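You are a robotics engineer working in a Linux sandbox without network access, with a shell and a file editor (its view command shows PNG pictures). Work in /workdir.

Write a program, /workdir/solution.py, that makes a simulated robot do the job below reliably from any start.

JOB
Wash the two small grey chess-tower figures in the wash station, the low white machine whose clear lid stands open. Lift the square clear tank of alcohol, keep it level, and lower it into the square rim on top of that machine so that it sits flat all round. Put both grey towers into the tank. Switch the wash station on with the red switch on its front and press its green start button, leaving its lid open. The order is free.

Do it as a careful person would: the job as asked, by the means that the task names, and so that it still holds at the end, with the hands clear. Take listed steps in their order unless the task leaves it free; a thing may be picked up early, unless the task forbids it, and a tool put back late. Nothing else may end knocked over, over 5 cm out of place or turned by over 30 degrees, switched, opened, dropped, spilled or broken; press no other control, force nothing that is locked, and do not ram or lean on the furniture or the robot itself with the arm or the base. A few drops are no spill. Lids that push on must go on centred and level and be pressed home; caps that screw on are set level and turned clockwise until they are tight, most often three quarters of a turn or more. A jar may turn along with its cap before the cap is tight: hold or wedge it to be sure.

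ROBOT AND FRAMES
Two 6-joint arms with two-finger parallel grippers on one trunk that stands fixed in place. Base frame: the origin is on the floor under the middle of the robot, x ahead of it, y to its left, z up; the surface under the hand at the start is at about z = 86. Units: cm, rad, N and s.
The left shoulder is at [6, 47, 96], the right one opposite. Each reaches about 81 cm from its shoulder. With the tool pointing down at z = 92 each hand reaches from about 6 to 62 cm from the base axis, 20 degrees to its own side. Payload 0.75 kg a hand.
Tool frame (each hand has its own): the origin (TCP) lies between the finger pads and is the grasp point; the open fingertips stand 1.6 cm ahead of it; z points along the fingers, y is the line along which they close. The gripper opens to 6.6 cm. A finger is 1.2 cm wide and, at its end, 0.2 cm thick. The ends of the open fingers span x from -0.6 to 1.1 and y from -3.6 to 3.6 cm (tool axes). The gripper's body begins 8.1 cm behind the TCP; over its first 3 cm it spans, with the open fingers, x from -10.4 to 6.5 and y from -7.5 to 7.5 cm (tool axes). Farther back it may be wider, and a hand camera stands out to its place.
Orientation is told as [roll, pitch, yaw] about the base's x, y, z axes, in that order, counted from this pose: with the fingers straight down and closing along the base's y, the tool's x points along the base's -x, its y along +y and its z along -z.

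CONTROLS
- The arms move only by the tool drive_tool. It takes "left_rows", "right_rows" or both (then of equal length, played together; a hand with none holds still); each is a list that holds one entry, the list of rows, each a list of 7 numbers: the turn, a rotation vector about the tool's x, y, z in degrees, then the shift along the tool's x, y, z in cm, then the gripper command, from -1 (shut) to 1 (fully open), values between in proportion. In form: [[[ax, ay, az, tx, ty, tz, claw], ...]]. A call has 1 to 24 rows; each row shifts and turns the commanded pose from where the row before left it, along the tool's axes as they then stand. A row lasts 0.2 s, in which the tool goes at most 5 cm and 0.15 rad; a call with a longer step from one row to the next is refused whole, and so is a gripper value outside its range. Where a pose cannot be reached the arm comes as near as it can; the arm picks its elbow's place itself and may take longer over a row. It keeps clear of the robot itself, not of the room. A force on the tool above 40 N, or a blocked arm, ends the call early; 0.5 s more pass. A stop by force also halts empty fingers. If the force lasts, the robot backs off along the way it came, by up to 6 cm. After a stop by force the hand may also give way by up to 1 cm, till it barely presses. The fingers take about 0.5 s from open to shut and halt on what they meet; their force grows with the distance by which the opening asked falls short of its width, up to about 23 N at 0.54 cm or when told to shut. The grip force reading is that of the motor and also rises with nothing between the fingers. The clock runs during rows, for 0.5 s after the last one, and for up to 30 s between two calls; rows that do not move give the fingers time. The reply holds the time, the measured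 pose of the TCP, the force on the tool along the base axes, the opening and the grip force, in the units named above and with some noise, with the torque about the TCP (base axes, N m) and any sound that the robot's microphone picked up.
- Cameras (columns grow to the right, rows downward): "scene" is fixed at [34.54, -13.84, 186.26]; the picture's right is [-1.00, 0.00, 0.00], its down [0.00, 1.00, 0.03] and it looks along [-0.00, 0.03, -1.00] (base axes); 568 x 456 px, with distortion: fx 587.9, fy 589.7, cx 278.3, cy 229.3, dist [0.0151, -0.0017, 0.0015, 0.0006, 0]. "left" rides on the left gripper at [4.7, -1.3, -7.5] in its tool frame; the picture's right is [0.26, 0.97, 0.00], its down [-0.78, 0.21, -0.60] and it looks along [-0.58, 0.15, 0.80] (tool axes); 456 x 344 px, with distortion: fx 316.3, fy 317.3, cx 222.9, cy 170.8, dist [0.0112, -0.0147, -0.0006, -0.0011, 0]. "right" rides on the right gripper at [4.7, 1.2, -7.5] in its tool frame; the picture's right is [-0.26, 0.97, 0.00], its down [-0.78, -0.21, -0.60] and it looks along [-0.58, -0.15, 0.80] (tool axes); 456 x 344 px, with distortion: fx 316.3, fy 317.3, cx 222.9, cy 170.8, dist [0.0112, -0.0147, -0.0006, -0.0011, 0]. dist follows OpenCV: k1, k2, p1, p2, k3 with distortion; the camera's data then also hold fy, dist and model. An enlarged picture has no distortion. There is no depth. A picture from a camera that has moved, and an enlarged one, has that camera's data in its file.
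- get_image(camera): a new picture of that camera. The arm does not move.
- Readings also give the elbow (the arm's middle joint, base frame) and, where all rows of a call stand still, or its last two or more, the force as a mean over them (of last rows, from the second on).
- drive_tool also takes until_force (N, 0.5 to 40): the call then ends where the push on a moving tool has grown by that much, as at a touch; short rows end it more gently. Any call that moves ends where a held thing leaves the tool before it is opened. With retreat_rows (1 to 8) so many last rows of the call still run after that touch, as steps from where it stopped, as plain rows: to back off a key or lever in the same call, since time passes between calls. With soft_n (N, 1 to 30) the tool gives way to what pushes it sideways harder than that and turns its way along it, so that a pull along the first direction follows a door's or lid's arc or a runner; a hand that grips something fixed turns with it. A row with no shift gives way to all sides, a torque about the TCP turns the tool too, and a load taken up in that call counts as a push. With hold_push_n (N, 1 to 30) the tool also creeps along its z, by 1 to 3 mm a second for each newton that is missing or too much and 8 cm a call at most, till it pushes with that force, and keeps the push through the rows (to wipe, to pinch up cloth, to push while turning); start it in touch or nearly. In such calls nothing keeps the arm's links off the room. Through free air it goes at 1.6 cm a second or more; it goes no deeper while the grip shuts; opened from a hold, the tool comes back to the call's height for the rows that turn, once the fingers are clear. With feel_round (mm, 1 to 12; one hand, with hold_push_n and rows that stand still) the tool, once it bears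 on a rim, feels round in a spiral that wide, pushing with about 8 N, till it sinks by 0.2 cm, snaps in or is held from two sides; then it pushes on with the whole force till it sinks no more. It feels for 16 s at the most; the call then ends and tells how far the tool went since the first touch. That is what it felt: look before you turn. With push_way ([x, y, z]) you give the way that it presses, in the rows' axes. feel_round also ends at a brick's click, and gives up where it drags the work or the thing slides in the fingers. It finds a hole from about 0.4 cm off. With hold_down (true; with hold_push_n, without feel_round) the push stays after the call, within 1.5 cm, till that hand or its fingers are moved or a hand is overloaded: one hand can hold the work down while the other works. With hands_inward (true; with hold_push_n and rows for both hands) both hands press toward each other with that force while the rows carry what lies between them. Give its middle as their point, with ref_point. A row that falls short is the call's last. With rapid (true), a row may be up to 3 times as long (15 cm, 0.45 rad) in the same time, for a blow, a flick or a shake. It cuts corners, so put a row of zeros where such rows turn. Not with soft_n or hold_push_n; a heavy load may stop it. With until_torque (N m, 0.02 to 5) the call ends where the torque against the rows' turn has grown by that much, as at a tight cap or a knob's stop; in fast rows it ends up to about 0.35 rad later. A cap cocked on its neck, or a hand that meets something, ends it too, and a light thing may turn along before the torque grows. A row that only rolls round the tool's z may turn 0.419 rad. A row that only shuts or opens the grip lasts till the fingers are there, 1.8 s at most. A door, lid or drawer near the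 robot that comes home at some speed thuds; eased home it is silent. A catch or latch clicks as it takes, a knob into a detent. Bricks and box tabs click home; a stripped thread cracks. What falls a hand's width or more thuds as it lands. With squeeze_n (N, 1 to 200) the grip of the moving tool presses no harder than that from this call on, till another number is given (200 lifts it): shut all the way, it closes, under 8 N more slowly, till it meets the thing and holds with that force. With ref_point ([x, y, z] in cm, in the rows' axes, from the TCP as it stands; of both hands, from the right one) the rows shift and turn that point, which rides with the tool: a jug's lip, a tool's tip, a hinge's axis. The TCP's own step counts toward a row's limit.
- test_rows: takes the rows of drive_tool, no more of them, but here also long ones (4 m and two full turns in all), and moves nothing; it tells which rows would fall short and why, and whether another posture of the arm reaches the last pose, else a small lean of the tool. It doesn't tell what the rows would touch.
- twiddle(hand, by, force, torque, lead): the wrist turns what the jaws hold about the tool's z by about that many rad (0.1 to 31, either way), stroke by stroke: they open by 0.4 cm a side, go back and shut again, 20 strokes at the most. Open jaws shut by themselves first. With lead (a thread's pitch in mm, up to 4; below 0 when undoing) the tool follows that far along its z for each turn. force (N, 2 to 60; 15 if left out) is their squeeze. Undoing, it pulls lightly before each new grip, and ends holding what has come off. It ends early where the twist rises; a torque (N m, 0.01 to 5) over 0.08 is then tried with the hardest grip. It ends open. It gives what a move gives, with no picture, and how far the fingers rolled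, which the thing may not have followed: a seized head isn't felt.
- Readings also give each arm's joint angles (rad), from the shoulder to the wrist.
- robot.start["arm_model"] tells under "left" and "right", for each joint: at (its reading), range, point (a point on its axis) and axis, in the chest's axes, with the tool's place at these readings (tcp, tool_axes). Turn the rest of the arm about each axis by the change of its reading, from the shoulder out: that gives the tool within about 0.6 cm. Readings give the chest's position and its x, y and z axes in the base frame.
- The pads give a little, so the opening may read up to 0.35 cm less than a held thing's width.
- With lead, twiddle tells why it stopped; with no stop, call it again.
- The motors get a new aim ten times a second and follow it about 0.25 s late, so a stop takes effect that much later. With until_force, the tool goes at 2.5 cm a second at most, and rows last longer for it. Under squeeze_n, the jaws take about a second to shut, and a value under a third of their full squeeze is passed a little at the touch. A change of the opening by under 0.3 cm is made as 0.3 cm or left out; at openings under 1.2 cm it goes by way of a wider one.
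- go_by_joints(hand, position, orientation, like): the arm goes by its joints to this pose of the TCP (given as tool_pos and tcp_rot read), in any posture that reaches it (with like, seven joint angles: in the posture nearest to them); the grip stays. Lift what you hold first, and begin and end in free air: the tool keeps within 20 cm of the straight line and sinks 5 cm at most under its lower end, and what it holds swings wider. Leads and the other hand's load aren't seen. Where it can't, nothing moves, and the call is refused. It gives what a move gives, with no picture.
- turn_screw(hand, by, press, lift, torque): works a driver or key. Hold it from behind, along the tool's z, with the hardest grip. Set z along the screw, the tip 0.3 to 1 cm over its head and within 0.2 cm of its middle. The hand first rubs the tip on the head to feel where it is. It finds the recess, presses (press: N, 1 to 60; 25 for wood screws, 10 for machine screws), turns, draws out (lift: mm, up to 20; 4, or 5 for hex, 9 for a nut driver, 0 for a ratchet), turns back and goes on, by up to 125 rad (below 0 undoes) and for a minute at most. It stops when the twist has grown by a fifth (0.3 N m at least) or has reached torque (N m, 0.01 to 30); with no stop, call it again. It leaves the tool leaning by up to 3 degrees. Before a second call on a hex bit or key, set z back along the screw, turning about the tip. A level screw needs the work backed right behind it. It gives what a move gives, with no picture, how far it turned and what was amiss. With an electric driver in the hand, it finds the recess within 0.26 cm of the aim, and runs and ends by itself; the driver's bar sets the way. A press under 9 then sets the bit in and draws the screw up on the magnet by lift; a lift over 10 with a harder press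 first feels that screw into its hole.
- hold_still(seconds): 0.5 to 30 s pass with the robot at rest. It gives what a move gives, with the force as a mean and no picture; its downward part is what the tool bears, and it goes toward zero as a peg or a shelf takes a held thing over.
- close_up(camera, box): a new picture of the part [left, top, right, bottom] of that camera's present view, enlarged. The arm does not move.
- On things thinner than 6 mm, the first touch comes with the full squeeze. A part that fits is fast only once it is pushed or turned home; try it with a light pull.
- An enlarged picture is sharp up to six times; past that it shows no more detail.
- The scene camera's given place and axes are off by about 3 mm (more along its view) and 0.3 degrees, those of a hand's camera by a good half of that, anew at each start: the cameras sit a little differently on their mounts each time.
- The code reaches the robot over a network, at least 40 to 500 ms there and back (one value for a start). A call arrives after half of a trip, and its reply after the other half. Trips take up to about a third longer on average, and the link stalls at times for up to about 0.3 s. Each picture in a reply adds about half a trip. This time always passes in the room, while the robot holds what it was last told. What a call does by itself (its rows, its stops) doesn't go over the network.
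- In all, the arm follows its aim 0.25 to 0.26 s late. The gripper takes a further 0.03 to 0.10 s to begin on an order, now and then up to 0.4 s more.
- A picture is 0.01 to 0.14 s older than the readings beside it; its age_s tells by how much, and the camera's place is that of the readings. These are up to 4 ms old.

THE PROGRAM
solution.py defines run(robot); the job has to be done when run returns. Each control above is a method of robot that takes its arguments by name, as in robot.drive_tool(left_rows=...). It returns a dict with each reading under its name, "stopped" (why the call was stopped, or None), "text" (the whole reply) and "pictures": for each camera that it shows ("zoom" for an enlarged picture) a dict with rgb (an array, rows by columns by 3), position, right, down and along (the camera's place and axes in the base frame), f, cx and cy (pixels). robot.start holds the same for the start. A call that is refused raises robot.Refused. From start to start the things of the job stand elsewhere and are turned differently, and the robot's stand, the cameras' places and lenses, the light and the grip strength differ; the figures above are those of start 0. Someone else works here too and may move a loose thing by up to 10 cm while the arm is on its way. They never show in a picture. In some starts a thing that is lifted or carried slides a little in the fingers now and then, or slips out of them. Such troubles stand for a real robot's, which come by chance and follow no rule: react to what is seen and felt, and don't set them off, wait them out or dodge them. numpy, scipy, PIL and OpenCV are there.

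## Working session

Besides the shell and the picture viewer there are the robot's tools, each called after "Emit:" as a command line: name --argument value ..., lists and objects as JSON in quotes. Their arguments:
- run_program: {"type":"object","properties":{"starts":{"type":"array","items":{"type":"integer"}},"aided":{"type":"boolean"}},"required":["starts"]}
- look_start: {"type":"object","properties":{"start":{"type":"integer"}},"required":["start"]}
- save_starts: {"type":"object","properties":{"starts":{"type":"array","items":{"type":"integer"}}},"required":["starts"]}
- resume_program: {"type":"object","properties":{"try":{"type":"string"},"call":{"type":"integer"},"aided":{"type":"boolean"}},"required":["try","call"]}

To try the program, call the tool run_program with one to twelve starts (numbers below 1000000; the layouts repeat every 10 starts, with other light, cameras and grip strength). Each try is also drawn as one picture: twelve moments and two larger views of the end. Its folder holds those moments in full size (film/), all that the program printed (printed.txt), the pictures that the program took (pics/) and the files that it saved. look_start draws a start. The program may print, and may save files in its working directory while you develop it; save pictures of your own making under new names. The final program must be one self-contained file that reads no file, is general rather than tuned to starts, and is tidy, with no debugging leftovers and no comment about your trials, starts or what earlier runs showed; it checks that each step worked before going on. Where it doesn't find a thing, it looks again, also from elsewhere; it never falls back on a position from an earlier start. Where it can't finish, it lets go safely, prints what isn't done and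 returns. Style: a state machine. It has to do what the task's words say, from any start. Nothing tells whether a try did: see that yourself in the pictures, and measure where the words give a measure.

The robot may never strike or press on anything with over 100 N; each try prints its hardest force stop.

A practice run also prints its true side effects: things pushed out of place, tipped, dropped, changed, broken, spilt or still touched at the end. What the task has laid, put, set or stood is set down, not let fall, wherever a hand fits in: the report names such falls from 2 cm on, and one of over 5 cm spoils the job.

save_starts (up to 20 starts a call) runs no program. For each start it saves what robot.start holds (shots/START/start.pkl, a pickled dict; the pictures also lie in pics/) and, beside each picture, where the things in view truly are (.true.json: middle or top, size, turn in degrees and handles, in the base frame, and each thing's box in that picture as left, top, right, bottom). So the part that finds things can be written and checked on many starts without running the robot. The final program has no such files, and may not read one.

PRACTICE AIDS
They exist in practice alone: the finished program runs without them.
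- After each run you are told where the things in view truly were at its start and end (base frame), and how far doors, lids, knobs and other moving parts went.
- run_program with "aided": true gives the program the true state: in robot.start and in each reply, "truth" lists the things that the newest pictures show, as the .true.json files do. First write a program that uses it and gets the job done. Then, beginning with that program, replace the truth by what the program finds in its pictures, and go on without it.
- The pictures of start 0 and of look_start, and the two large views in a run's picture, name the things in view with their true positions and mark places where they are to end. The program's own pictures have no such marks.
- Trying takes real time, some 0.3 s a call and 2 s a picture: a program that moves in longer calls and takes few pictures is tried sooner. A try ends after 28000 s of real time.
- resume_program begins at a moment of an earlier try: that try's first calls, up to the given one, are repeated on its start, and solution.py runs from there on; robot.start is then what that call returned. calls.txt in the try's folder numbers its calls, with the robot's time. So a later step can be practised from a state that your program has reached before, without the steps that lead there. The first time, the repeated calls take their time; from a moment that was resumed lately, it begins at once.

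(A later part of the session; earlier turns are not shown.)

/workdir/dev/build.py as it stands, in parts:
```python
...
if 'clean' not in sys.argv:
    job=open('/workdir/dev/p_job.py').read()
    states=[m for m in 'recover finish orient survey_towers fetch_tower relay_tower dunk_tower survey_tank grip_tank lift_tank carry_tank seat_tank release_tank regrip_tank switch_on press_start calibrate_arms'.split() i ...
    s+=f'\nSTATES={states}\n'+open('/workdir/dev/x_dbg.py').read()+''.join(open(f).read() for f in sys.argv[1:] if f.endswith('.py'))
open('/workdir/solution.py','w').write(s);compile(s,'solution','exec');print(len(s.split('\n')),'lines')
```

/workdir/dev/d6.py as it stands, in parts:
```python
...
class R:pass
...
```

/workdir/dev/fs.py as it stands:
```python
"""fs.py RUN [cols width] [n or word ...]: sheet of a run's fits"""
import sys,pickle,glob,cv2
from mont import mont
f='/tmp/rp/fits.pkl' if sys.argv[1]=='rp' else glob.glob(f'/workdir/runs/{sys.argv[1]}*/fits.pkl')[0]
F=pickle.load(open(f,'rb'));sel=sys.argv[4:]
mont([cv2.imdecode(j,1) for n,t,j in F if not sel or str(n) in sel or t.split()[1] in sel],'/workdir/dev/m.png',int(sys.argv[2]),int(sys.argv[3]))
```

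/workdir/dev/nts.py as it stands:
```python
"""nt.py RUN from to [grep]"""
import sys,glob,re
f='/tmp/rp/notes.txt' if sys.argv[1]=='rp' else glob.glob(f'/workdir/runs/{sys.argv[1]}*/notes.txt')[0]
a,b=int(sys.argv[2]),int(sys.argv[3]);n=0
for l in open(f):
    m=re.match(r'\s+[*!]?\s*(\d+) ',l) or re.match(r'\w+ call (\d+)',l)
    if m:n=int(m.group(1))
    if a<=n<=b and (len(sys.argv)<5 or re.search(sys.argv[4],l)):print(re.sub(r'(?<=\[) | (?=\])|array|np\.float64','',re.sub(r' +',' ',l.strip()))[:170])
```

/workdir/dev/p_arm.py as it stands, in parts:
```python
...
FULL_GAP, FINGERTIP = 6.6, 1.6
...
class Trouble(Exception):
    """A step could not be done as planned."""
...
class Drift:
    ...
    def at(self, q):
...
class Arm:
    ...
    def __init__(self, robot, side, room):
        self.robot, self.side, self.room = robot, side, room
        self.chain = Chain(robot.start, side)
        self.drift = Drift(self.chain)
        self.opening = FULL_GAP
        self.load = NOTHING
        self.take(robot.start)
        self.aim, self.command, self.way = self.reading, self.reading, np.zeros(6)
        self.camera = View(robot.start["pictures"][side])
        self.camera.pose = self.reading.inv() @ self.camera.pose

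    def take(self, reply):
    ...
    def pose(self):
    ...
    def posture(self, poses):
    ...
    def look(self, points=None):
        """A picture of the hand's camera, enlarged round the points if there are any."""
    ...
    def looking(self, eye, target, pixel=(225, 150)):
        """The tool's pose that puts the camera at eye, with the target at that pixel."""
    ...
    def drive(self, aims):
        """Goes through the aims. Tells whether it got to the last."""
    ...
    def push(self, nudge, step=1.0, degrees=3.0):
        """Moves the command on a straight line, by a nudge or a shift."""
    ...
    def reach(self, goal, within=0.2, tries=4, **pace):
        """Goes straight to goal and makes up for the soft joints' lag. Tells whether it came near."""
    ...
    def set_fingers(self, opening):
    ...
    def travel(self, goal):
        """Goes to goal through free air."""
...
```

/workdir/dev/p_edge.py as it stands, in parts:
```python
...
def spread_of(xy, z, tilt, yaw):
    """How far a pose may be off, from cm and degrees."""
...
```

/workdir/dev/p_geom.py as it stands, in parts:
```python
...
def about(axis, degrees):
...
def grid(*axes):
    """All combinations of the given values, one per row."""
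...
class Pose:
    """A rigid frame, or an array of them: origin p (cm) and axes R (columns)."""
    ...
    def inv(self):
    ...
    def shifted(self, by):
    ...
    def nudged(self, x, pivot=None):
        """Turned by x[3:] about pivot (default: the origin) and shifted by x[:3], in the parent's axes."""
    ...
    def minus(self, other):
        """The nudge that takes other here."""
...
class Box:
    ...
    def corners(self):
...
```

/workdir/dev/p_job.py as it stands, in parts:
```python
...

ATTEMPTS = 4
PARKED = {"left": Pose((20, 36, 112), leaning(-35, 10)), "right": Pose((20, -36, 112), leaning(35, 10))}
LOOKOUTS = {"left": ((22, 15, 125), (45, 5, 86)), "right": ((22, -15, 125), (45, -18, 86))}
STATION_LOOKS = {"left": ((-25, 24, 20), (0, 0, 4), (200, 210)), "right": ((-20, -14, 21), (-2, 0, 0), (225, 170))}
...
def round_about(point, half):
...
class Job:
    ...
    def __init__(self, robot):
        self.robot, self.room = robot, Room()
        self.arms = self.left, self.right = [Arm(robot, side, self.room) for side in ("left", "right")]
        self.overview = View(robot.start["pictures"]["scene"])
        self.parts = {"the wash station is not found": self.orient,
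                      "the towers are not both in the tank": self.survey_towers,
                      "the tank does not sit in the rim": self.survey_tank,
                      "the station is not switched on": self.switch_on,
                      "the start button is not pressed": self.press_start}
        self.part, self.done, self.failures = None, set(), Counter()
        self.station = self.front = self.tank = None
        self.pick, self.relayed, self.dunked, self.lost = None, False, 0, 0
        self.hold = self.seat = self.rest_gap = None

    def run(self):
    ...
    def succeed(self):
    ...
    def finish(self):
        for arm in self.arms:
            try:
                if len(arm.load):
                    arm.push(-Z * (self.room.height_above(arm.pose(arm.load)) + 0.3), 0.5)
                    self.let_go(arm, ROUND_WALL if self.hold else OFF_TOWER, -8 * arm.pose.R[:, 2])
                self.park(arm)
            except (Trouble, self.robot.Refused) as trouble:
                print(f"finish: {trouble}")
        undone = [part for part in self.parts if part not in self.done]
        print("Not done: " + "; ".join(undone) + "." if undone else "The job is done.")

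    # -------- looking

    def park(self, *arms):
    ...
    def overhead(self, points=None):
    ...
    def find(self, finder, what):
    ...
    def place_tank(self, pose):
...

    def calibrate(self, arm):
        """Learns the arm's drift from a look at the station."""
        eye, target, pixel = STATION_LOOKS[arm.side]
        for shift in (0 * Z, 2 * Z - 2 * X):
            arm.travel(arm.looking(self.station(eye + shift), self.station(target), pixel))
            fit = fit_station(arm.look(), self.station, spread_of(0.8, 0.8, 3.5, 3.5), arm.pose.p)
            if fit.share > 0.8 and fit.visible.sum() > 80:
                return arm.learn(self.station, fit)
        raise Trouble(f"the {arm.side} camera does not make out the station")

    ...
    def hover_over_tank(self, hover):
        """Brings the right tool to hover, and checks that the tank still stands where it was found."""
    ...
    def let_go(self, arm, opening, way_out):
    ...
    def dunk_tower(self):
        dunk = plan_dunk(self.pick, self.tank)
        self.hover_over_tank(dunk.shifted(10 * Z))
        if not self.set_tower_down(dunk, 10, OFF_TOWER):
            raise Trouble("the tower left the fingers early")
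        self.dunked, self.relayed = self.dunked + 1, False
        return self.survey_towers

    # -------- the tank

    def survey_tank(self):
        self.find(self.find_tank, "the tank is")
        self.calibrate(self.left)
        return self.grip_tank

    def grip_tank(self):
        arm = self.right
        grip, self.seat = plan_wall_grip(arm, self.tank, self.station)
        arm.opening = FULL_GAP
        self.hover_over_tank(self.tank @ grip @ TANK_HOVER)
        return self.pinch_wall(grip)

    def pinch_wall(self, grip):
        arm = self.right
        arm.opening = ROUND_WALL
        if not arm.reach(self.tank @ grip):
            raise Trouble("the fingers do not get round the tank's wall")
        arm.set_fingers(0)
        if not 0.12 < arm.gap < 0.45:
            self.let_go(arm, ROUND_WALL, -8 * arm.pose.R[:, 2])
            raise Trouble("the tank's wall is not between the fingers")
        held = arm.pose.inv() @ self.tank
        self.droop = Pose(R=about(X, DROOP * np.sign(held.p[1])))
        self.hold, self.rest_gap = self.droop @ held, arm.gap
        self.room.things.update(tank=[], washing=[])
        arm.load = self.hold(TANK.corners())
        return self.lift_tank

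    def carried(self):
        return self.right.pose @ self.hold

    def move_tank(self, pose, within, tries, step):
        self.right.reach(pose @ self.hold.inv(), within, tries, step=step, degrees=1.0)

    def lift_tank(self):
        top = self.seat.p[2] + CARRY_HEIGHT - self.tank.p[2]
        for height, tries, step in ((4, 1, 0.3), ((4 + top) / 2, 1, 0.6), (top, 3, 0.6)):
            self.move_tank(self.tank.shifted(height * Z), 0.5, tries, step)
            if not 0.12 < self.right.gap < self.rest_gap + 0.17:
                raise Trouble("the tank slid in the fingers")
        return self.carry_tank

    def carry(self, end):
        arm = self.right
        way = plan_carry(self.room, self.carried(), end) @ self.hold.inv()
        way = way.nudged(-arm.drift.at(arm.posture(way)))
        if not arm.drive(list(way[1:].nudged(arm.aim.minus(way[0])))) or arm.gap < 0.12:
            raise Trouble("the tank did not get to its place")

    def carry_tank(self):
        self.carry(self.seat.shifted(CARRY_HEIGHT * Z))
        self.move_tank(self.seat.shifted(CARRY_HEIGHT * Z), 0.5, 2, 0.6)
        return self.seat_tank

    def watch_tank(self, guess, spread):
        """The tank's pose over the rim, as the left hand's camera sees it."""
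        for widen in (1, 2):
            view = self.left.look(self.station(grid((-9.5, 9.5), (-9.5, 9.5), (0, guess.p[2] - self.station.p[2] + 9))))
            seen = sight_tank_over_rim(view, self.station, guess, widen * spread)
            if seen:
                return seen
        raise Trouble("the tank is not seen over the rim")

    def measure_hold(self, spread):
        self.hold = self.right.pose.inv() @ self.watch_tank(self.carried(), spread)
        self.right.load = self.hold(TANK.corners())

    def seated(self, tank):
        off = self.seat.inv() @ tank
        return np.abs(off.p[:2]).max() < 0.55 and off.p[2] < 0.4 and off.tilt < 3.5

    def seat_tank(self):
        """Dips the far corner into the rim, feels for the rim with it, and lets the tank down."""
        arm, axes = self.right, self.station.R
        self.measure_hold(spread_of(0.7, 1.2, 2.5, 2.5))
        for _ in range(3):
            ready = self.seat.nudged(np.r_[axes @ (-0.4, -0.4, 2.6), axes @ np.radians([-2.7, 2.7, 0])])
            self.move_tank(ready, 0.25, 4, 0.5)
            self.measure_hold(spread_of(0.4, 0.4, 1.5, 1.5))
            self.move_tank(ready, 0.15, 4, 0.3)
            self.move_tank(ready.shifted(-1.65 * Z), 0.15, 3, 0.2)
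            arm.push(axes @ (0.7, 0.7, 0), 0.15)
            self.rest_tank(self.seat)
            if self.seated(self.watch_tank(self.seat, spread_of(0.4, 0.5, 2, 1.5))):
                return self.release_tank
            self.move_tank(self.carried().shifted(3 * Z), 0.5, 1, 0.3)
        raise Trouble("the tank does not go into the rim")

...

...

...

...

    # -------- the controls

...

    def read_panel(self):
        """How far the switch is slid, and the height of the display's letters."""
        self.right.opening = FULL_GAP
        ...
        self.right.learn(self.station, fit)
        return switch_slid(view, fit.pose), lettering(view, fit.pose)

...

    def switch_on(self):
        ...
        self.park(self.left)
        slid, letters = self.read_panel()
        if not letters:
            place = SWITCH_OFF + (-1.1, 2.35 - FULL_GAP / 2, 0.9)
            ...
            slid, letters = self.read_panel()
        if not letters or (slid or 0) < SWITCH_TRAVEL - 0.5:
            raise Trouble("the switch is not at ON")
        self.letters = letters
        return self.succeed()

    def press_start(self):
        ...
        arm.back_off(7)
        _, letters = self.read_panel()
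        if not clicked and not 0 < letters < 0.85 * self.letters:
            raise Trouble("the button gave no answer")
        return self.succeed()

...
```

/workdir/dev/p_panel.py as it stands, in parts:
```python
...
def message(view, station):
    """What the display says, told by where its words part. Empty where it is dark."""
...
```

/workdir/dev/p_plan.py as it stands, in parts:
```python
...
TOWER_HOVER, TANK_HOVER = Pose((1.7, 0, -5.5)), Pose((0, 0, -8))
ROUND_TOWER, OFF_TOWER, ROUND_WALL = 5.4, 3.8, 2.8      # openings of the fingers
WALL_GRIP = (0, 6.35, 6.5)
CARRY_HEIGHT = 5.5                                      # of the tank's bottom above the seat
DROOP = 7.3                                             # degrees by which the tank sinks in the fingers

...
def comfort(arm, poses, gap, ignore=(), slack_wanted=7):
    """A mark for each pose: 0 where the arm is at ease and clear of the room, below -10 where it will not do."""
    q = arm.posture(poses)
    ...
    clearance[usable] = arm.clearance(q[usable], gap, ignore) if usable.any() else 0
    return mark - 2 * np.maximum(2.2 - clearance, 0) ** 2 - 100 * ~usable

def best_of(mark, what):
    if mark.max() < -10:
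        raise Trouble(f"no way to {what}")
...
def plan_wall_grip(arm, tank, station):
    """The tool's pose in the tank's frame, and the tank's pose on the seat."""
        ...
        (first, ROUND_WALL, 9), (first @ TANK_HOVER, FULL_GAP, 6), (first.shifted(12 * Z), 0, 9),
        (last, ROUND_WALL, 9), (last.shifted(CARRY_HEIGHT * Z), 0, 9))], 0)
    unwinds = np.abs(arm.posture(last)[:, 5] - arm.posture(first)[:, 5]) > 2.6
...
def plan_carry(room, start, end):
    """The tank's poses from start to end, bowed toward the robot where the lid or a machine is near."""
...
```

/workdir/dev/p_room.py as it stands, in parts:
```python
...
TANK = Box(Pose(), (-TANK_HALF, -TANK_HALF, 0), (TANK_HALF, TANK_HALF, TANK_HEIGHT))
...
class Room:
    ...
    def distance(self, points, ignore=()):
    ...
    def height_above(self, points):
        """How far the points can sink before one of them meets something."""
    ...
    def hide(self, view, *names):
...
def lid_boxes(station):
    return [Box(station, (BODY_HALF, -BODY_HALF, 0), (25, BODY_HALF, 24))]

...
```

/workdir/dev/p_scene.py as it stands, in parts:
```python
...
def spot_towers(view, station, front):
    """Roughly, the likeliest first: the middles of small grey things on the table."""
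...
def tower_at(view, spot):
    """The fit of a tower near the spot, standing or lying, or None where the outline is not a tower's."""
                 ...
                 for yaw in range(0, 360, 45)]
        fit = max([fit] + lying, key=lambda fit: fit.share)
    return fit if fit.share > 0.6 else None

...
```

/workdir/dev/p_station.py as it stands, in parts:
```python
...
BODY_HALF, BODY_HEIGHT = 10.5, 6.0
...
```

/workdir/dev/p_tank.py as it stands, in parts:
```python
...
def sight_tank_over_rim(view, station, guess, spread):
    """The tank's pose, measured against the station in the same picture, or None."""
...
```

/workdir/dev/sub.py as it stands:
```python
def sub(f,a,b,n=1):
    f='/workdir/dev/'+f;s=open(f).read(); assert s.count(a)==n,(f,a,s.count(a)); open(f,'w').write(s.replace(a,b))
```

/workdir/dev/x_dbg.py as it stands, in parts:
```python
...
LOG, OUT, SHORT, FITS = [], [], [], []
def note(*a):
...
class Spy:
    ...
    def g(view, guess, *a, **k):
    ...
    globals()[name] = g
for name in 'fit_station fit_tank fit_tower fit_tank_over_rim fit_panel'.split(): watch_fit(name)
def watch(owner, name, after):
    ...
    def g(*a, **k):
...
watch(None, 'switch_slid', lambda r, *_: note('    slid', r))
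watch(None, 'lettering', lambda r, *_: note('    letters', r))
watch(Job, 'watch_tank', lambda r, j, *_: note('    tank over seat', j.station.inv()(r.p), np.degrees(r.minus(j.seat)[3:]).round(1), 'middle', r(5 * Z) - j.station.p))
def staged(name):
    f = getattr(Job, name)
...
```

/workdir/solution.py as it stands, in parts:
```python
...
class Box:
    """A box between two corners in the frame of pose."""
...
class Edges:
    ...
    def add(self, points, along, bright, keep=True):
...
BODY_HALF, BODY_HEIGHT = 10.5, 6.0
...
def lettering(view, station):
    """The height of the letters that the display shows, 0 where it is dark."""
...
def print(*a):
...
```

```bash
cd /workdir/dev && cat > ed2.py <<'EOF'
from sub import sub
s=open('p_job.py').read()
a=s.index('    # -------- the tank\n');b=s.index('    # -------- the controls')
s=s[:a]+'''    # -------- the tank

    def survey_tank(self):
        if self.tank is self.seat:
            return self.regrip_tank
        self.find(self.find_tank, "the tank is")
        self.home = self.tank
        self.left.travel(self.station_look(self.left))
        return self.grip_tank

    def grip_tank(self):
        self.grip, self.seat = plan_wall_grip(self.right, self.tank, self.station)
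        self.right.opening = FULL_GAP
        self.hover_over_tank(self.tank @ self.grip @ TANK_HOVER)
        self.pinch_wall(self.tank)
        return self.lift_tank

    def regrip_tank(self):
        """Takes the tank again where it stands askew on the rim."""
        self.park(self.right)
        self.left.travel(self.station_look(self.left))
        tank = self.watch_tank(self.seat, spread_of(0.6, 0.6, 3, 2))
        self.right.travel(tank @ self.grip @ TANK_HOVER)
        self.right.reach(tank @ self.grip @ TANK_HOVER, 0.3)
        self.pinch_wall(tank)
        self.raise_tank(self.seat, 4)
        return self.seat_tank

    def pinch_wall(self, tank):
        arm = self.right
        arm.opening = ROUND_WALL
        if not arm.reach(tank @ self.grip):
            raise Trouble("the fingers do not get round the tank's wall")
        arm.set_fingers(0)
        if not 0.12 < arm.gap < 0.45:
            self.let_go(arm, ROUND_WALL, -8 * arm.pose.R[:, 2])
            raise Trouble("the tank's wall is not between the fingers")
        held = arm.pose.inv() @ tank
        self.droop = Pose(R=about(X, DROOP * np.sign(held.p[1])))
        self.set_hold(self.droop @ held)
        self.rest_gap = arm.gap
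        self.room.things.update(tank=[], washing=[])

    def set_hold(self, hold):
        self.hold, self.right.load = hold, hold(TANK.corners())

    def carried(self):
        return self.right.pose @ self.hold

    def move_tank(self, pose, within, tries, step):
        self.right.reach(pose @ self.hold.inv(), within, tries, step=step, degrees=1.0)

    def raise_tank(self, place, height, tries=1, step=0.3):
        self.move_tank(place.shifted(height * Z), 0.5, tries, step)
        if not 0.12 < self.right.gap < self.rest_gap + 0.17:
            raise Trouble("the tank slid in the fingers")

    def lift_tank(self):
        top = BODY_HEIGHT + CARRY_HEIGHT
        self.raise_tank(self.home, 4)
        self.raise_tank(self.home, (4 + top) / 2, 1, 0.6)
        self.raise_tank(self.home, top, 3, 0.6)
        return self.carry_tank

    def carry(self, end):
        """Where the arm stops on its own strain, it sinks a little, and goes on lower."""
        arm = self.right
        for sunk in (0, 1.0, 1.6):
            way = plan_carry(self.room, self.carried(), end.shifted(-sunk * Z)) @ self.hold.inv()
            way = way.nudged(-arm.drift.at(arm.posture(way)))
            arrived = arm.drive(list(way[1:].nudged(arm.aim.minus(way[0]))))
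            if arm.gap < 0.12:
                raise Trouble("the tank left the fingers")
            if arrived:
                return
        raise Trouble("the tank did not get to its place")

    def short_of_seat(self, height, tilt=0):
        """The tank short of the rim's far corner, and tipped toward it."""
        axes = self.station.R
        return self.seat.nudged(np.r_[axes @ (-SHORT, -SHORT, height), axes @ np.radians([-tilt, tilt, 0])])

    def carry_tank(self):
        self.carry(self.short_of_seat(ARRIVAL_HEIGHT))
        return self.seat_tank

    def watch_tank(self, guess, spread):
        """The tank's pose over the rim, as the left hand's camera sees it."""
        for widen in (1, 2):
            view = self.left.look(self.station(grid((-9.5, 9.5), (-9.5, 9.5), (0, guess.p[2] - self.station.p[2] + 9))))
            seen = sight_tank_over_rim(view, self.station, guess, widen * spread)
            if seen:
                return seen
        raise Trouble("the tank is not seen over the rim")

    def measure_hold(self, spread):
        self.set_hold(self.right.pose.inv() @ self.watch_tank(self.carried(), spread))

    def seated(self):
        off = self.seat.inv() @ self.watch_tank(self.seat, spread_of(0.4, 0.5, 2, 1.5))
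        return np.abs(off.p[:2]).max() < 0.55 and off.p[2] < 0.4 and off.tilt < 3.5

    def seat_tank(self):
        """Dips the far corner into the rim, feels for the rim with it, and lets the tank down."""
        for _ in range(3):
            self.measure_hold(spread_of(0.5, 1.0, 2, 2))
            self.move_tank(self.short_of_seat(2.7, 3), 0.25, 4, 0.4)
            self.measure_hold(spread_of(0.3, 0.3, 1, 1))
            self.move_tank(self.short_of_seat(2.7, 3), 0.2, 3, 0.3)
            self.move_tank(self.short_of_seat(0.95, 3), 0.3, 2, 0.2)
            self.right.push(self.station.R @ (SHORT + 0.5, SHORT + 0.5, 0), 0.15)
            self.rest_tank(self.seat)
            if self.seated():
                return self.release_tank
            self.raise_tank(self.seat, 4)
        raise Trouble("the tank does not go into the rim")

    def rest_tank(self, place):
        """Lowers the command to where the hand stands when the place bears the tank."""
        arm = self.right
        rest = (place @ self.hold.inv() @ self.droop).nudged(-arm.drift.at(arm.q))
        arm.push(rest.minus(arm.aim) * [0, 0, 1, 1, 1, 1], 0.25, 1.0)

    def let_tank_go(self, place):
        self.hold = None
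        self.let_go(self.right, ROUND_WALL, -8 * self.right.pose.R[:, 2])
        self.place_tank(place)

    def put_tank_back(self):
        if self.right.gap > 0.12:
            if np.linalg.norm((self.carried().p - self.home.p)[:2]) > 3:
                self.move_tank(self.carried().shifted(max(self.seat.p[2] + 3.5 - self.carried().p[2], 0) * Z), 0.5, 2, 0.4)
                self.carry(self.home.shifted((BODY_HEIGHT + CARRY_HEIGHT) * Z))
            self.move_tank(self.home.shifted(2 * Z), 0.4, 2, 0.5)
            self.rest_tank(self.home.shifted(0.7 * Z))
        self.let_tank_go(self.home)

    def release_tank(self):
        self.let_tank_go(self.seat)
        self.park(self.right)
        if not self.seated():
            raise Trouble("the tank sits on the rim's edge")
        self.park()
        return self.succeed()

'''+s[b:]
open('p_job.py','w').write(s)
sub('p_job.py','''        self.hold = self.seat = self.rest_gap = None
''','''        self.home = self.seat = self.grip = self.hold = self.droop = self.rest_gap = None
''')
sub('p_job.py','''        self.station = self.front = self.tank = None
''','''        self.station = self.front = self.tank = self.tower = None
        self.towers = []
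''')
sub('p_job.py','''    def calibrate(self, arm):
        """Learns the arm's drift from a look at the station."""
        eye, target, pixel = STATION_LOOKS[arm.side]
        for shift in (0 * Z, 2 * Z - 2 * X):
            arm.travel(arm.looking(self.station(eye + shift), self.station(target), pixel))
''','''    def station_look(self, arm, shift=0 * Z):
        eye, target, pixel = STATION_LOOKS[arm.side]
        return arm.looking(self.station(eye + shift), self.station(target), pixel)

    def calibrate(self, arm):
        """Learns the arm's drift from a look at the station."""
        for shift in (0 * Z, 2 * Z - 2 * X):
            arm.travel(self.station_look(arm, shift))
''')
sub('p_job.py','''        """How far the switch is slid, and the height of the display's letters."""''','''        """How far the switch is slid, and what the display says."""''')
sub('p_job.py','lettering(view, fit.pose)','message(view, fit.pose)')
sub('p_job.py','slid, letters = self.read_panel()','slid, text = self.read_panel()',2)
sub('p_job.py','        if not letters:','        if not text:')
sub('p_job.py','if not letters or','if not text or')
sub('p_job.py','        self.letters = letters\n','')
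sub('p_job.py','''        _, letters = self.read_panel()
        if not clicked and not 0 < letters < 0.85 * self.letters:
''','''        _, text = self.read_panel()
        if text == "NO TANK" and SEATING in self.done:
            self.done.remove(SEATING)
            raise Trouble("the station does not feel the tank")
        if not clicked and text in ("", "READY"):
''')
sub('p_job.py','"the tank does not sit in the rim": self','SEATING: self')
sub('p_job.py','ATTEMPTS = 4\n','ATTEMPTS = 4\nSEATING = "the tank does not sit in the rim"\n')
sub('p_job.py','''                if len(arm.load):
                    arm.push(-Z * (self.room.height_above(arm.pose(arm.load)) + 0.3), 0.5)
                    self.let_go(arm, ROUND_WALL if self.hold else OFF_TOWER, -8 * arm.pose.R[:, 2])
''','''                if len(arm.load):
                    down = -Z * self.room.height_above(arm.pose(arm.load))
                    if self.hold:
                        place = Pose(self.carried().p + down, about(Z, self.carried().yaw))
                        self.rest_tank(place)
                        self.let_tank_go(place)
                    else:
                        arm.push(down, 0.5)
                        self.let_go(arm, OFF_TOWER, 8 * Z)
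''')
sub('p_plan.py','''CARRY_HEIGHT = 5.5                                      # of the tank's bottom above the seat
''','''CARRY_HEIGHT, ARRIVAL_HEIGHT = 5.5, 4.4                 # of the tank's bottom above the seat
SHORT = 0.8                                             # by which the tank first stays short of the rim's far sides
''')
sub('p_plan.py','''(last, ROUND_WALL, 9), (last.shifted(CARRY_HEIGHT * Z), 0, 9))], 0)''','''(last, ROUND_WALL, 10), (last.shifted(ARRIVAL_HEIGHT * Z), 0, 10))], 0)''')
sub('p_plan.py','''    if mark.max() < -10:''','''    if mark.max() < -9:''')
sub('p_plan.py','below -10 where','below -9 where')
sub('p_arm.py','''                self.aim, self.command, self.way = self.reading, self.reading, np.zeros(6)
                return False''','''                self.aim, self.command, self.way = self.reading, self.reading, np.zeros(6)
                self.take(self.robot.hold_still(seconds=0.5))
                return False''')
sub('x_dbg.py',"watch(None, 'lettering', lambda r, *_: note('    letters', r))","watch(None, 'message', lambda r, *_: note('    text', r))")
sub('x_dbg.py',"'fit_station fit_tank","'fit_station refit_station fit_tank")
sub('x_dbg.py',"def staged(name):","""def extra(r, j, g, s):
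    j.overhead(round_about(j.station(6 * Z), 14))
    LOG[-2]['meta'] = dict(station=(j.station.p, j.station.R), guess=(g.p, g.R), spread=s, seen=(r.p, r.R), seat=(j.seat.p, j.seat.R), left=(j.left.pose.p, j.left.pose.R), right=(j.right.pose.p, j.right.pose.R))
watch(Job, 'watch_tank', extra)
def staged(name):""")
EOF
python ed2.py && python d6.py | awk 'NR%4==1' && python build.py
```

```text
0 (0, 0)    [(0, 0, 30, 90, -3.5), (0, 0, 23, 90, -6.1), (90, 180, 23, 90, -9.3), (90, 180, 30, 90, -9.6)]
3 (0, 0)    [(0, 0, 30, 90, -2.9), (0, 0, 23, 90, -5.6), (90, 180, 23, 90, -9.3), (90, 180, 30, 90, -9.6)]
5 (0, 0)    [(0, 0, 23, 90, -1.7), (0, 0, 30, 90, -2.3), (0, 0, 16, 90, -3.0), (0, 0, 10, 90, -5.8)]
6 (0, 0)    [(0, 0, 30, 90, -5.7), (0, 0, 23, 90, -8.7), (90, 180, 23, 90, -9.2), (90, 180, 30, 90, -9.5)]
9 (0, 0)    [(0, 0, 23, 90, -2.0), (0, 0, 30, 90, -2.3), (0, 0, 16, 90, -3.8), (0, 0, 10, 90, -6.5)]
1791 lines
```

```bash
cd /workdir/dev && python - <<'EOF'
from sub import sub
sub('p_plan.py','if mark.max() < -9:','if mark.max() < -50:')
sub('p_plan.py','below -9 where','below -50 where')
sub('p_plan.py','- 100 * ~usable','- 100 * (clearance <= 0)')
EOF
python build.py
```

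```text
1791 lines
```

Emit:
run_program --starts '[0,6,3]' --aided true

```text
start 0: the program ran to its end; ended at 252 s after 105 calls; force stops 0; side effects: wash tank is still touched; picture: runs/015_start0/film.png
truly, at the start (base frame, cm): wash tank middle [47.0, -29.0, 91.0], turned 180.0 degrees; wash station tank seat top [51.0, -8.0, 92.0], turned -90.0 degrees; sticky tower figure middle [32.7, 16.0, 88.6], turned 27.0 degrees; washed tower figure middle [37.3, 6.9, 88.6], turned -24.0 degrees; wash station power switch middle [39.4, 0.4, 89.1], slid to 0.0 (shut 0.0, open 1.4); wash station start button middle [39.8, -15.9, 89.1], slid to -0.0 (shut 0.0, open 0.3); uv chamber start button middle [39.1, 21.6, 89.1], slid to -0.0 (shut 0.0, open 0.3); uv chamber lid middle [49.9, 30.0, 101.7], turned to -0.0 degrees (shut 0.0, open 92.0); resin printer power switch middle [39.1, -42.1, 89.1], slid to 0.0 (shut 0.0, open 1.4); wash station middle [51.0, -8.0, 89.6], turned -90.0 degrees; resin printer lid middle [50.9, -50.5, 108.3], turned to -0.0 degrees (shut 0.0, open 92.0); uv chamber middle [50.0, 30.0, 96.0], turned -90.0 degrees; uv chamber power switch middle [38.7, 38.9, 89.1], slid to 0.0 (shut 0.0, open 1.4); wash station lid middle [68.8, -8.0, 102.9], turned to 92.0 degrees (shut 0.0, open 92.0)
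truly, at the end (base frame, cm): wash tank middle [47.2, -28.5, 102.5], turned 179.0 degrees; wash station tank seat top [51.0, -8.0, 92.0], turned -90.0 degrees; sticky tower figure middle [44.4, -27.7, 102.6], turned -63.0 degrees; washed tower figure middle [49.2, -27.8, 102.7], turned -78.0 degrees; wash station power switch middle [39.4, 0.4, 89.1], slid to 0.0 (shut 0.0, open 1.4); wash station start button middle [39.8, -15.9, 89.1], slid to -0.0 (shut 0.0, open 0.3); wash station middle [51.0, -8.0, 89.6], turned -90.0 degrees; uv chamber start button middle [39.1, 21.6, 89.1], slid to -0.0 (shut 0.0, open 0.3); wash station lid middle [68.8, -8.0, 102.9], turned to 92.0 degrees (shut 0.0, open 92.0); resin printer power switch middle [39.1, -42.1, 89.1], slid to 0.0 (shut 0.0, open 1.4); uv chamber lid middle [49.9, 30.0, 101.7], turned to -0.0 degrees (shut 0.0, open 92.0); resin printer lid middle [50.9, -50.5, 108.3], turned to -0.0 degrees (shut 0.0, open 92.0); uv chamber middle [50.0, 30.0, 96.0], turned -90.0 degrees; resin printer middle [51.0, -55.0, 101.0], turned -90.0 degrees; wash station cord middle [80.5, -13.8, 87.8]; box of nitrile gloves middle [83.0, -30.0, 89.3], turned -90.0 degrees
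truly, parts that move: wash station power switch slides from 0 (shut) to 14 (open) mm: 0 at the start, 0 to 0 on the way, 0 at the end; wash station start button slides from 0 (shut) to 3 (open) mm: -0 at the start, -0 to -0 on the way, -0 at the end; uv chamber start button slides from 0 (shut) to 3 (open) mm: -0 at the start, -0 to -0 on the way, -0 at the end; uv chamber lid turns from 0 (shut) to 92 (open) degrees: -0 at the start, -0 to -0 on the way, -0 at the end; resin printer power switch slides from 0 (shut) to 14 (open) mm: 0 at the start, 0 to 0 on the way, 0 at the end; resin printer lid turns from 0 (shut) to 92 (open) degrees: -0 at the start, -0 to -0 on the way, -0 at the end; uv chamber power switch slides from 0 (shut) to 14 (open) mm: 0 at the start, 0 to 0 on the way, 0 at the end; wash station lid turns from 0 (shut) to 92 (open) degrees: 92 at the start, 92 to 92 on the way, 92 at the end
-SHORT, -SHORT, height), axes @ np.radians([-tilt, tilt, 0])])
                                          ^^^^^^
TypeError: bad operand type for unary -: 'list'

t 251.7 calls 105 pics 44 cpu 75

start 6: the program ran to its end; ended at 248 s after 126 calls; force stops 0; side effects: wash tank is still touched; picture: runs/015_start6/film.png
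truly, at the start (base frame, cm): wash tank middle [52.0, -34.0, 91.0], turned 180.0 degrees; wash station tank seat top [56.0, -13.0, 92.0], turned -90.0 degrees; sticky tower figure middle [42.4, 5.2, 88.6], turned 39.0 degrees; washed tower figure middle [56.3, 3.9, 88.6], turned 32.0 degrees; wash station power switch middle [44.4, -4.6, 89.1], slid to 0.0 (shut 0.0, open 1.4); wash station start button middle [44.8, -20.9, 89.1], slid to -0.0 (shut 0.0, open 0.3); resin printer power switch middle [44.1, -47.1, 89.1], slid to 0.0 (shut 0.0, open 1.4); uv chamber lid middle [54.9, 25.0, 101.7], turned to -0.0 degrees (shut 0.0, open 92.0); resin printer lid middle [55.9, -55.5, 108.3], turned to -0.0 degrees (shut 0.0, open 92.0); model car body middle [41.0, 70.0, 88.0], turned -90.0 degrees; wash station middle [56.0, -13.0, 89.6], turned -90.0 degrees; uv chamber middle [55.0, 25.0, 96.0], turned -90.0 degrees; model car body middle [52.0, 70.0, 88.0], turned -90.0 degrees
truly, at the end (base frame, cm): wash tank middle [52.1, -34.1, 102.3], turned 178.0 degrees; wash station tank seat top [56.0, -13.0, 92.0], turned -90.0 degrees; sticky tower figure middle [54.8, -34.1, 102.6], turned -76.0 degrees; washed tower figure middle [49.9, -34.0, 102.5], turned -111.0 degrees; wash station power switch middle [44.4, -4.6, 89.1], slid to 0.0 (shut 0.0, open 1.4); wash station start button middle [44.8, -20.9, 89.1], slid to -0.0 (shut 0.0, open 0.3); wash station middle [56.0, -13.0, 89.6], turned -90.0 degrees; resin printer power switch middle [44.1, -47.1, 89.1], slid to 0.0 (shut 0.0, open 1.4); wash station lid middle [73.8, -13.0, 102.9], turned to 92.0 degrees (shut 0.0, open 92.0); uv chamber lid middle [54.9, 25.0, 101.7], turned to -0.0 degrees (shut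 0.0, open 92.0); resin printer lid middle [55.9, -55.5, 108.3], turned to -0.0 degrees (shut 0.0, open 92.0); uv chamber middle [55.0, 25.0, 96.0], turned -90.0 degrees; resin printer middle [56.0, -60.0, 101.0], turned -90.0 degrees; wash station cord middle [85.5, -18.8, 87.8]; box of nitrile gloves middle [88.0, -35.0, 89.3], turned -90.0 degrees
truly, parts that move: wash station power switch slides from 0 (shut) to 14 (open) mm: 0 at the start, 0 to 0 on the way, 0 at the end; wash station start button slides from 0 (shut) to 3 (open) mm: -0 at the start, -0 to -0 on the way, -0 at the end; resin printer power switch slides from 0 (shut) to 14 (open) mm: 0 at the start, 0 to 0 on the way, 0 at the end; uv chamber lid turns from 0 (shut) to 92 (open) degrees: -0 at the start, -0 to -0 on the way, -0 at the end; resin printer lid turns from 0 (shut) to 92 (open) degrees: -0 at the start, -0 to -0 on the way, -0 at the end; wash station lid turns from 0 (shut) to 92 (open) degrees: 92 at the start, 92 to 92 on the way, 92 at the end; uv chamber start button slides from 0 (shut) to 3 (open) mm: -0 at the start, -0 to -0 on the way, -0 at the end; resin bench middle chest top drawer slides from 0 (shut) to 400 (open) mm: 0 at the start, 0 to 0 on the way, 0 at the end
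fetch_tower: no way to take the tower
fetch_tower: no way to take the tower
-SHORT, -SHORT, height), axes @ np.radians([-tilt, tilt, 0])])
                                          ^^^^^^
TypeError: bad operand type for unary -: 'list'

t 247.8 calls 126 pics 52 cpu 81

start 3: the program ran to its end; ended at 166 s after 81 calls; force stops 0; side effects: wash tank is still touched; picture: runs/015_start3/film.png
truly, at the start (base frame, cm): wash tank middle [42.0, -24.0, 91.0], turned 180.0 degrees; wash station tank seat top [46.0, -3.0, 92.0], turned -90.0 degrees; sticky tower figure middle [30.2, 4.6, 88.6], turned -42.0 degrees; washed tower figure middle [41.9, 11.9, 88.6], turned 66.0 degrees; wash station power switch middle [34.4, 5.4, 89.1], slid to 0.0 (shut 0.0, open 1.4); wash station start button middle [34.8, -10.9, 89.1], slid to -0.0 (shut 0.0, open 0.3); uv chamber start button middle [34.1, 26.6, 89.1], slid to -0.0 (shut 0.0, open 0.3); resin printer lid middle [45.9, -45.5, 108.3], turned to -0.0 degrees (shut 0.0, open 92.0); uv chamber lid middle [44.9, 35.0, 101.7], turned to -0.0 degrees (shut 0.0, open 92.0); wash station middle [46.0, -3.0, 89.6], turned -90.0 degrees; resin printer power switch middle [34.1, -37.1, 89.1], slid to 0.0 (shut 0.0, open 1.4); uv chamber middle [45.0, 35.0, 96.0], turned -90.0 degrees; wash station lid middle [63.8, -3.0, 102.9], turned to 92.0 degrees (shut 0.0, open 92.0); resin printer middle [46.0, -50.0, 101.0], turned -90.0 degrees
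truly, at the end (base frame, cm): wash tank middle [42.2, -24.3, 102.5], turned 180.0 degrees; wash station tank seat top [46.0, -3.0, 92.0], turned -90.0 degrees; sticky tower figure middle [45.0, -25.0, 102.8], turned -53.0 degrees; washed tower figure middle [39.7, -24.7, 102.7], turned 88.0 degrees; wash station power switch middle [34.4, 5.4, 89.1], slid to 0.0 (shut 0.0, open 1.4); wash station start button middle [34.8, -10.9, 89.1], slid to -0.0 (shut 0.0, open 0.3); wash station middle [46.0, -3.0, 89.6], turned -90.0 degrees; uv chamber start button middle [34.1, 26.6, 89.1], slid to -0.0 (shut 0.0, open 0.3); resin printer power switch middle [34.1, -37.1, 89.1], slid to 0.0 (shut 0.0, open 1.4); wash station lid middle [63.8, -3.0, 102.9], turned to 92.0 degrees (shut 0.0, open 92.0); uv chamber lid middle [44.9, 35.0, 101.7], turned to -0.0 degrees (shut 0.0, open 92.0); resin printer lid middle [45.9, -45.5, 108.3], turned to -0.0 degrees (shut 0.0, open 92.0); uv chamber middle [45.0, 35.0, 96.0], turned -90.0 degrees; resin printer middle [46.0, -50.0, 101.0], turned -90.0 degrees; wash station cord middle [75.5, -8.8, 87.8]
truly, parts that move: wash station power switch slides from 0 (shut) to 14 (open) mm: 0 at the start, 0 to 0 on the way, 0 at the end; wash station start button slides from 0 (shut) to 3 (open) mm: -0 at the start, -0 to -0 on the way, -0 at the end; uv chamber start button slides from 0 (shut) to 3 (open) mm: -0 at the start, -0 to -0 on the way, -0 at the end; resin printer lid turns from 0 (shut) to 92 (open) degrees: -0 at the start, -0 to -0 on the way, -0 at the end; uv chamber lid turns from 0 (shut) to 92 (open) degrees: -0 at the start, -0 to -0 on the way, -0 at the end; resin printer power switch slides from 0 (shut) to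 14 (open) mm: 0 at the start, 0 to 0 on the way, 0 at the end; wash station lid turns from 0 (shut) to 92 (open) degrees: 92 at the start, 92 to 92 on the way, 92 at the end; resin bench middle chest top drawer slides from 0 (shut) to 400 (open) mm: 0 at the start, 0 to 0 on the way, 0 at the end
-SHORT, -SHORT, height), axes @ np.radians([-tilt, tilt, 0])])
                                          ^^^^^^
TypeError: bad operand type for unary -: 'list'

t 166.1 calls 81 pics 32 cpu 38
```

```bash
cd /workdir/dev && sed -i 's/\bSHORT\b/BRIEF/g' x_dbg.py && python nts.py 015_start6 0 100 "pick|>>>|^\*|^fetch|^relay|^dunk|fit_tower 0.[6-9]|fit_tower 1|changed|^!" | cut -c1-130; for s in 0 6 3; do python nts.py 015_start$s 0 200 "^grip|gap 0\.[0-9]" | cut -c1-170 | tail -5; done
```

```text
6 fit_tower 0.97/70 at [56.63 4.08 86.] moved [-0.13 0.12 0.] [0. 0. -0.]
7 fit_tower 1.00/70 at [42.65 5.4 86.] moved [0.38 0.46 0.] [0. -0. 0.]
9 fit_tower 0.74/19 at [66.05 -19.93 86.] moved [-2.26 -0.91 0.] [0. -0. -0.]
18 fit_tower 0.96/70 at [56.63 4.08 86.] moved [-0.13 0.12 0.] [0. 0. 0.]
19 fit_tower 1.00/70 at [42.64 5.41 86.] moved [0.38 0.47 0.] [0. -0. 0.]
fetch_tower call 21 t 30.4
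pick right mark -115.5 lean 18.0 bank 0.0 heading 50
pick left mark -0.4 lean 20.0 bank 0.0 heading 0
24 fit_tower 0.77/70 at [42.65 5.11 86.1] moved [0.01 -0.29 0.1] [-0.1 -0.3 0.]
relay_tower call 28 t 52.5
39 fit_tower 0.96/70 at [56.63 4.08 86.] moved [-0.13 0.12 0.] [0. 0. -0.]
41 fit_tower 0.90/70 at [38.98 -0.56 86.] moved [-0.29 -0.49 0.] [0. -0. 0.]
42 fit_tower 0.68/19 at [66.04 -20.02 86.] moved [-2.27 -1. 0.] [0. -0. -0.]
fetch_tower call 42 t 71.0
pick right mark -0.3 lean 18.0 bank 0.0 heading 50
45 fit_tower 0.76/70 at [39.13 -0.71 86.11] moved [0.15 -0.15 0.11] [0.8 0.7 0.]
dunk_tower call 48 t 86.6
changed 0.0
61 fit_tower 0.94/70 at [56.63 4.08 86.] moved [-0.13 0.12 0.] [0. 0. -0.]
63 fit_tower 0.60/20 at [66.04 -20.04 86.] moved [-2.27 -1.02 0.] [0. -0. -0.]
fetch_tower call 63 t 106.7
pick right mark -145.8 lean 18.0 bank 0.0 heading 50
pick left mark -3.9 lean 50.0 bank -20.0 heading 32
67 fit_tower 0.72/67 at [56.22 3.56 86.2] moved [-0.41 -0.52 0.2] [-0.1 -0.6 -0.]
relay_tower call 70 t 132.4
84 fit_tower 0.93/70 at [39.42 -0.72 86.] moved [-0.35 -1.16 0.] [0. -0. -0.]
85 fit_tower 0.62/21 at [66.05 -20.3 86.] moved [-2.25 -1.28 0.] [0. -0. -0.]
fetch_tower call 85 t 155.3
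pick right mark -0.3 lean 18.0 bank 0.0 heading 50
88 fit_tower 0.84/70 at [39.57 -0.83 86.08] moved [0.15 -0.11 0.08] [0.3 0.9 0.]
dunk_tower call 92 t 176.5
changed 0.0
grip_tank call 97 t 233.1
102 r set_fingers at [47.26 -22.66 92.28] lag [-0. -0.1 -0.5] F [-9.8, -6.7, 2.2] gap 0.29 slack 19 clear -0.1
103 r reach True at [46.87 -22.49 95.36] miss [0.4 -0.17 0.92] lag [-0.6 0.2 -1.5] F [-13.4, -13.6, -12.3] gap 0.41 slack 16 clear 2.8
104 r reach True at [47.57 -22.66 98.8] miss [-0.31 0. 1.23] lag [-0.3 0.2 -2.8] F [2.7, 1.9, -20.9] gap 0.41 slack 14 clear 3.8
105 r reach True at [47.44 -22.61 103.73] miss [-0.17 -0.05 0.05] lag [-0.1 0.3 -2.8] F [2.6, 0.5, -21.4] gap 0.41 slack 12 clear 4.3
grip_tank call 116 t 229.0
123 r set_fingers at [52.29 -27.77 92.46] lag [-0.1 0. -0.4] F [11.9, 5.1, 2.1] gap 0.3 slack 18 clear -0.1
124 r reach True at [51.88 -27.77 95.33] miss [0.42 0. 1.12] lag [-0.6 0.1 -1.7] F [-12.2, -8.7, -16.6] gap 0.4 slack 16 clear 2.6
125 r reach True at [52.57 -27.63 98.96] miss [-0.27 -0.15 1.24] lag [-0.4 0.3 -2.9] F [1.1, 0.5, -19.9] gap 0.4 slack 13 clear 4.0
126 r reach True at [52.61 -27.79 103.57] miss [-0.32 0.02 0.39] lag [-0. 0.4 -3.3] F [3.0, 2.4, -22.5] gap 0.4 slack 11 clear 4.8
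grip_tank call 72 t 147.3
78 r set_fingers at [41.79 -18.05 92.53] lag [-0.2 0.2 -0.2] F [-3.4, -0.3, 4.3] gap 0.29 slack 19 clear -0.1
79 r reach False at [41.51 -18.32 95.13] miss [0.28 0.27 1.4] lag [-0.4 -0.1 -1.5] F [-12.0, -15.4, -13.4] gap 0.38 slack 16 clear 2.3
80 r reach True at [41.81 -17.88 99.21] miss [-0.03 -0.17 1.07] lag [-0.4 0.1 -2.6] F [1.0, 0.8, -21.7] gap 0.38 slack 14 clear 4.0
81 r reach True at [41.99 -17.71 103.96] miss [-0.2 -0.34 0.08] lag [-0.2 0.4 -2.7] F [1.3, 2.1, -21.0] gap 0.38 slack 12 clear 4.5
```

```bash
cd /workdir/dev && python nts.py 015_start6 92 116 "pick|>>>|^\*|^fetch|^relay|^dunk|fit_tower 0.[5-9]|fit_tower 1|changed|^!|in tank|spots" | cut -c1-130; python fs.py 015_start6 4 380 1 6 9 42 24 67
```

```text
dunk_tower call 92 t 176.5
changed 0.0
in tank [([2.5, -0.5]), ([-2.25, -0.5])]
spots [([64.33, -35.52]), ([68.3 , -19.02])]
105 fit_tower 0.63/19 at [66.01 -20.04 86.] moved [-2.29 -1.02 0.] [-0. -0. 0.]
fetch_tower call 105 t 195.4
pick right mark -120.7 lean 18.0 bank 0.0 heading 20
pick left mark -203.7 lean 50.0 bank -20.0 heading -8
>>> fetch_tower: no way to take the tower
in tank [([2.5, -0.5]), ([-2.25, -0.5])]
spots [([64.33, -35.52]), ([68.3 , -19.02])]
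109 fit_tower 0.68/19 at [66.05 -19.92 86.] moved [-2.26 -0.91 0.] [0. -0. -0.]
fetch_tower call 109 t 195.4
pick right mark -121.6 lean 18.0 bank 0.0 heading 20
pick left mark -203.2 lean 50.0 bank -20.0 heading -8
>>> fetch_tower: no way to take the tower
in tank [([2.5, -0.5]), ([-2.25, -0.5])]
spots [([64.33, -35.52]), ([68.3 , -19.02])]
113 fit_tower 0.53/19 at [66.03 -19.94 86.] moved [-2.27 -0.93 0.] [0. -0. -0.]
in tank [([2.75, -0.5]), ([-2.25, -0.5])]
```

View /workdir/dev/m.png

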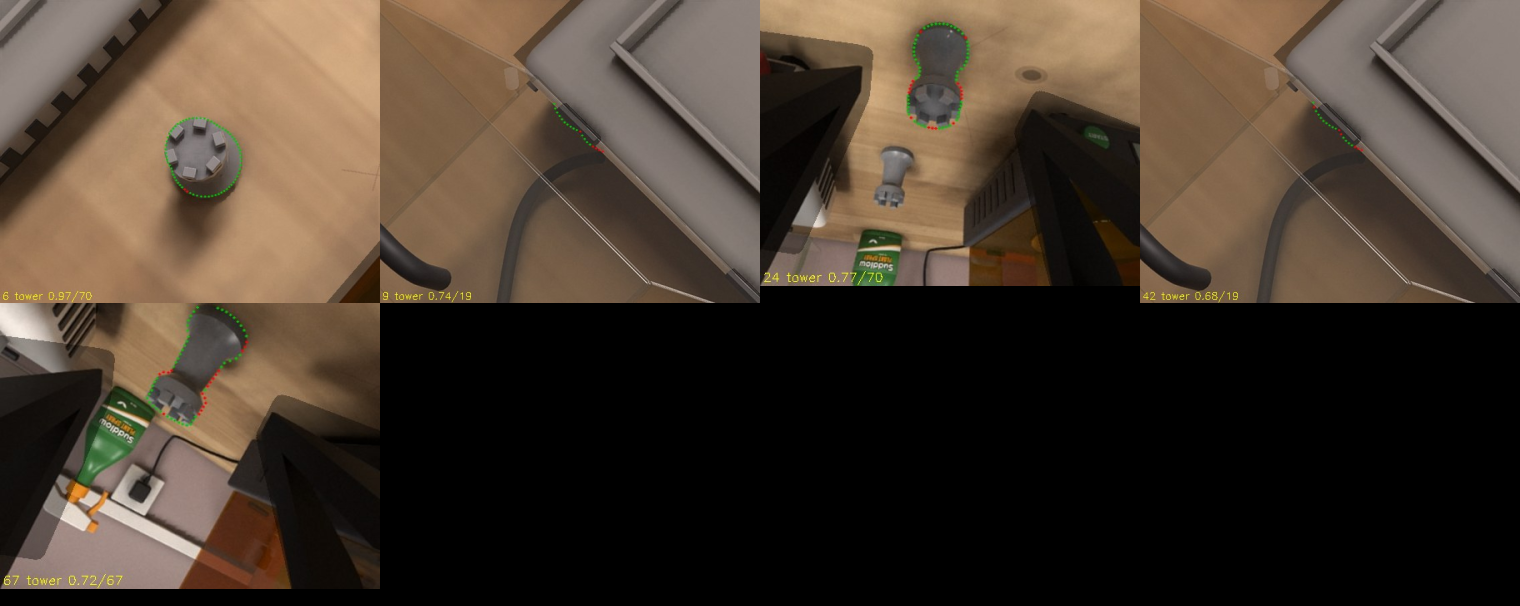

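```bash
cd /workdir/dev && python - <<'EOF'
from sub import sub
sub('p_room.py','Box(station, (BODY_HALF, -BODY_HALF, 0), (25','Box(station, (BODY_HALF, -BODY_HALF, -BODY_HEIGHT), (25')
sub('p_scene.py','''        fit = max([fit] + lying, key=lambda fit: fit.share)
    return fit if fit.share > 0.6 else None''','''        fit = max([fit] + lying, key=lambda fit: fit.share * (fit.hit.sum() > 25))
    return fit if fit.share > 0.6 and fit.hit.sum() > 25 else None''')
sub('p_job.py','''        self.towers = []
        for spot in spot_towers(view, self.station, self.front):
            close = look(round_about(spot, 4.5))
            self.room.hide(close, "station", "machines", "tank")
            fit = tower_at(close, spot)
            if fit and all(np.linalg.norm(fit.pose(2.5 * Z) - other(2.5 * Z)) > 2 for other in self.towers):
                self.towers.append(fit.pose)
        self.room.things["target"] = []
''','''        self.room.things.update(target=[], towers=[])
        fits = []
        for spot in spot_towers(view, self.station, self.front):
            if self.room.distance(spot) > 0:
                close = look(round_about(spot, 4.5))
                self.room.hide(close, "station", "machines", "tank")
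                fits.append(tower_at(close, spot))
        self.towers = []
        for fit in sorted(filter(None, fits), key=lambda fit: -fit.hit.sum()):
            apart = all(np.linalg.norm(fit.pose(2.5 * Z) - other(2.5 * Z)) > 2 for other in self.towers)
            if apart and (len(self.towers) < missing or fit.hit.sum() > 55):
                self.towers.append(fit.pose)
''')
EOF
python build.py; python - <<'EOF'
import re,ast
# names defined both in the program and in the wrapper
s=open('/workdir/solution.py').read();a,b=s.split('# ================================================================ development wrapper')
def names(t):
    out=set()
    for n in ast.parse(t).body:
        if isinstance(n,(ast.FunctionDef,ast.ClassDef)):out.add(n.name)
        if isinstance(n,(ast.Assign,ast.For)):
            for t in (n.targets if isinstance(n,ast.Assign) else [n.target]):out|={x.id for x in ast.walk(t) if isinstance(x,ast.Name)}
    return out
print(names(a)&names(b))
EOF
python -m pyflakes /workdir/solution.py 2>&1 | head
```

```text
1795 lines
{'run', 'Arm'}
python3.13: No module named pyflakes
```

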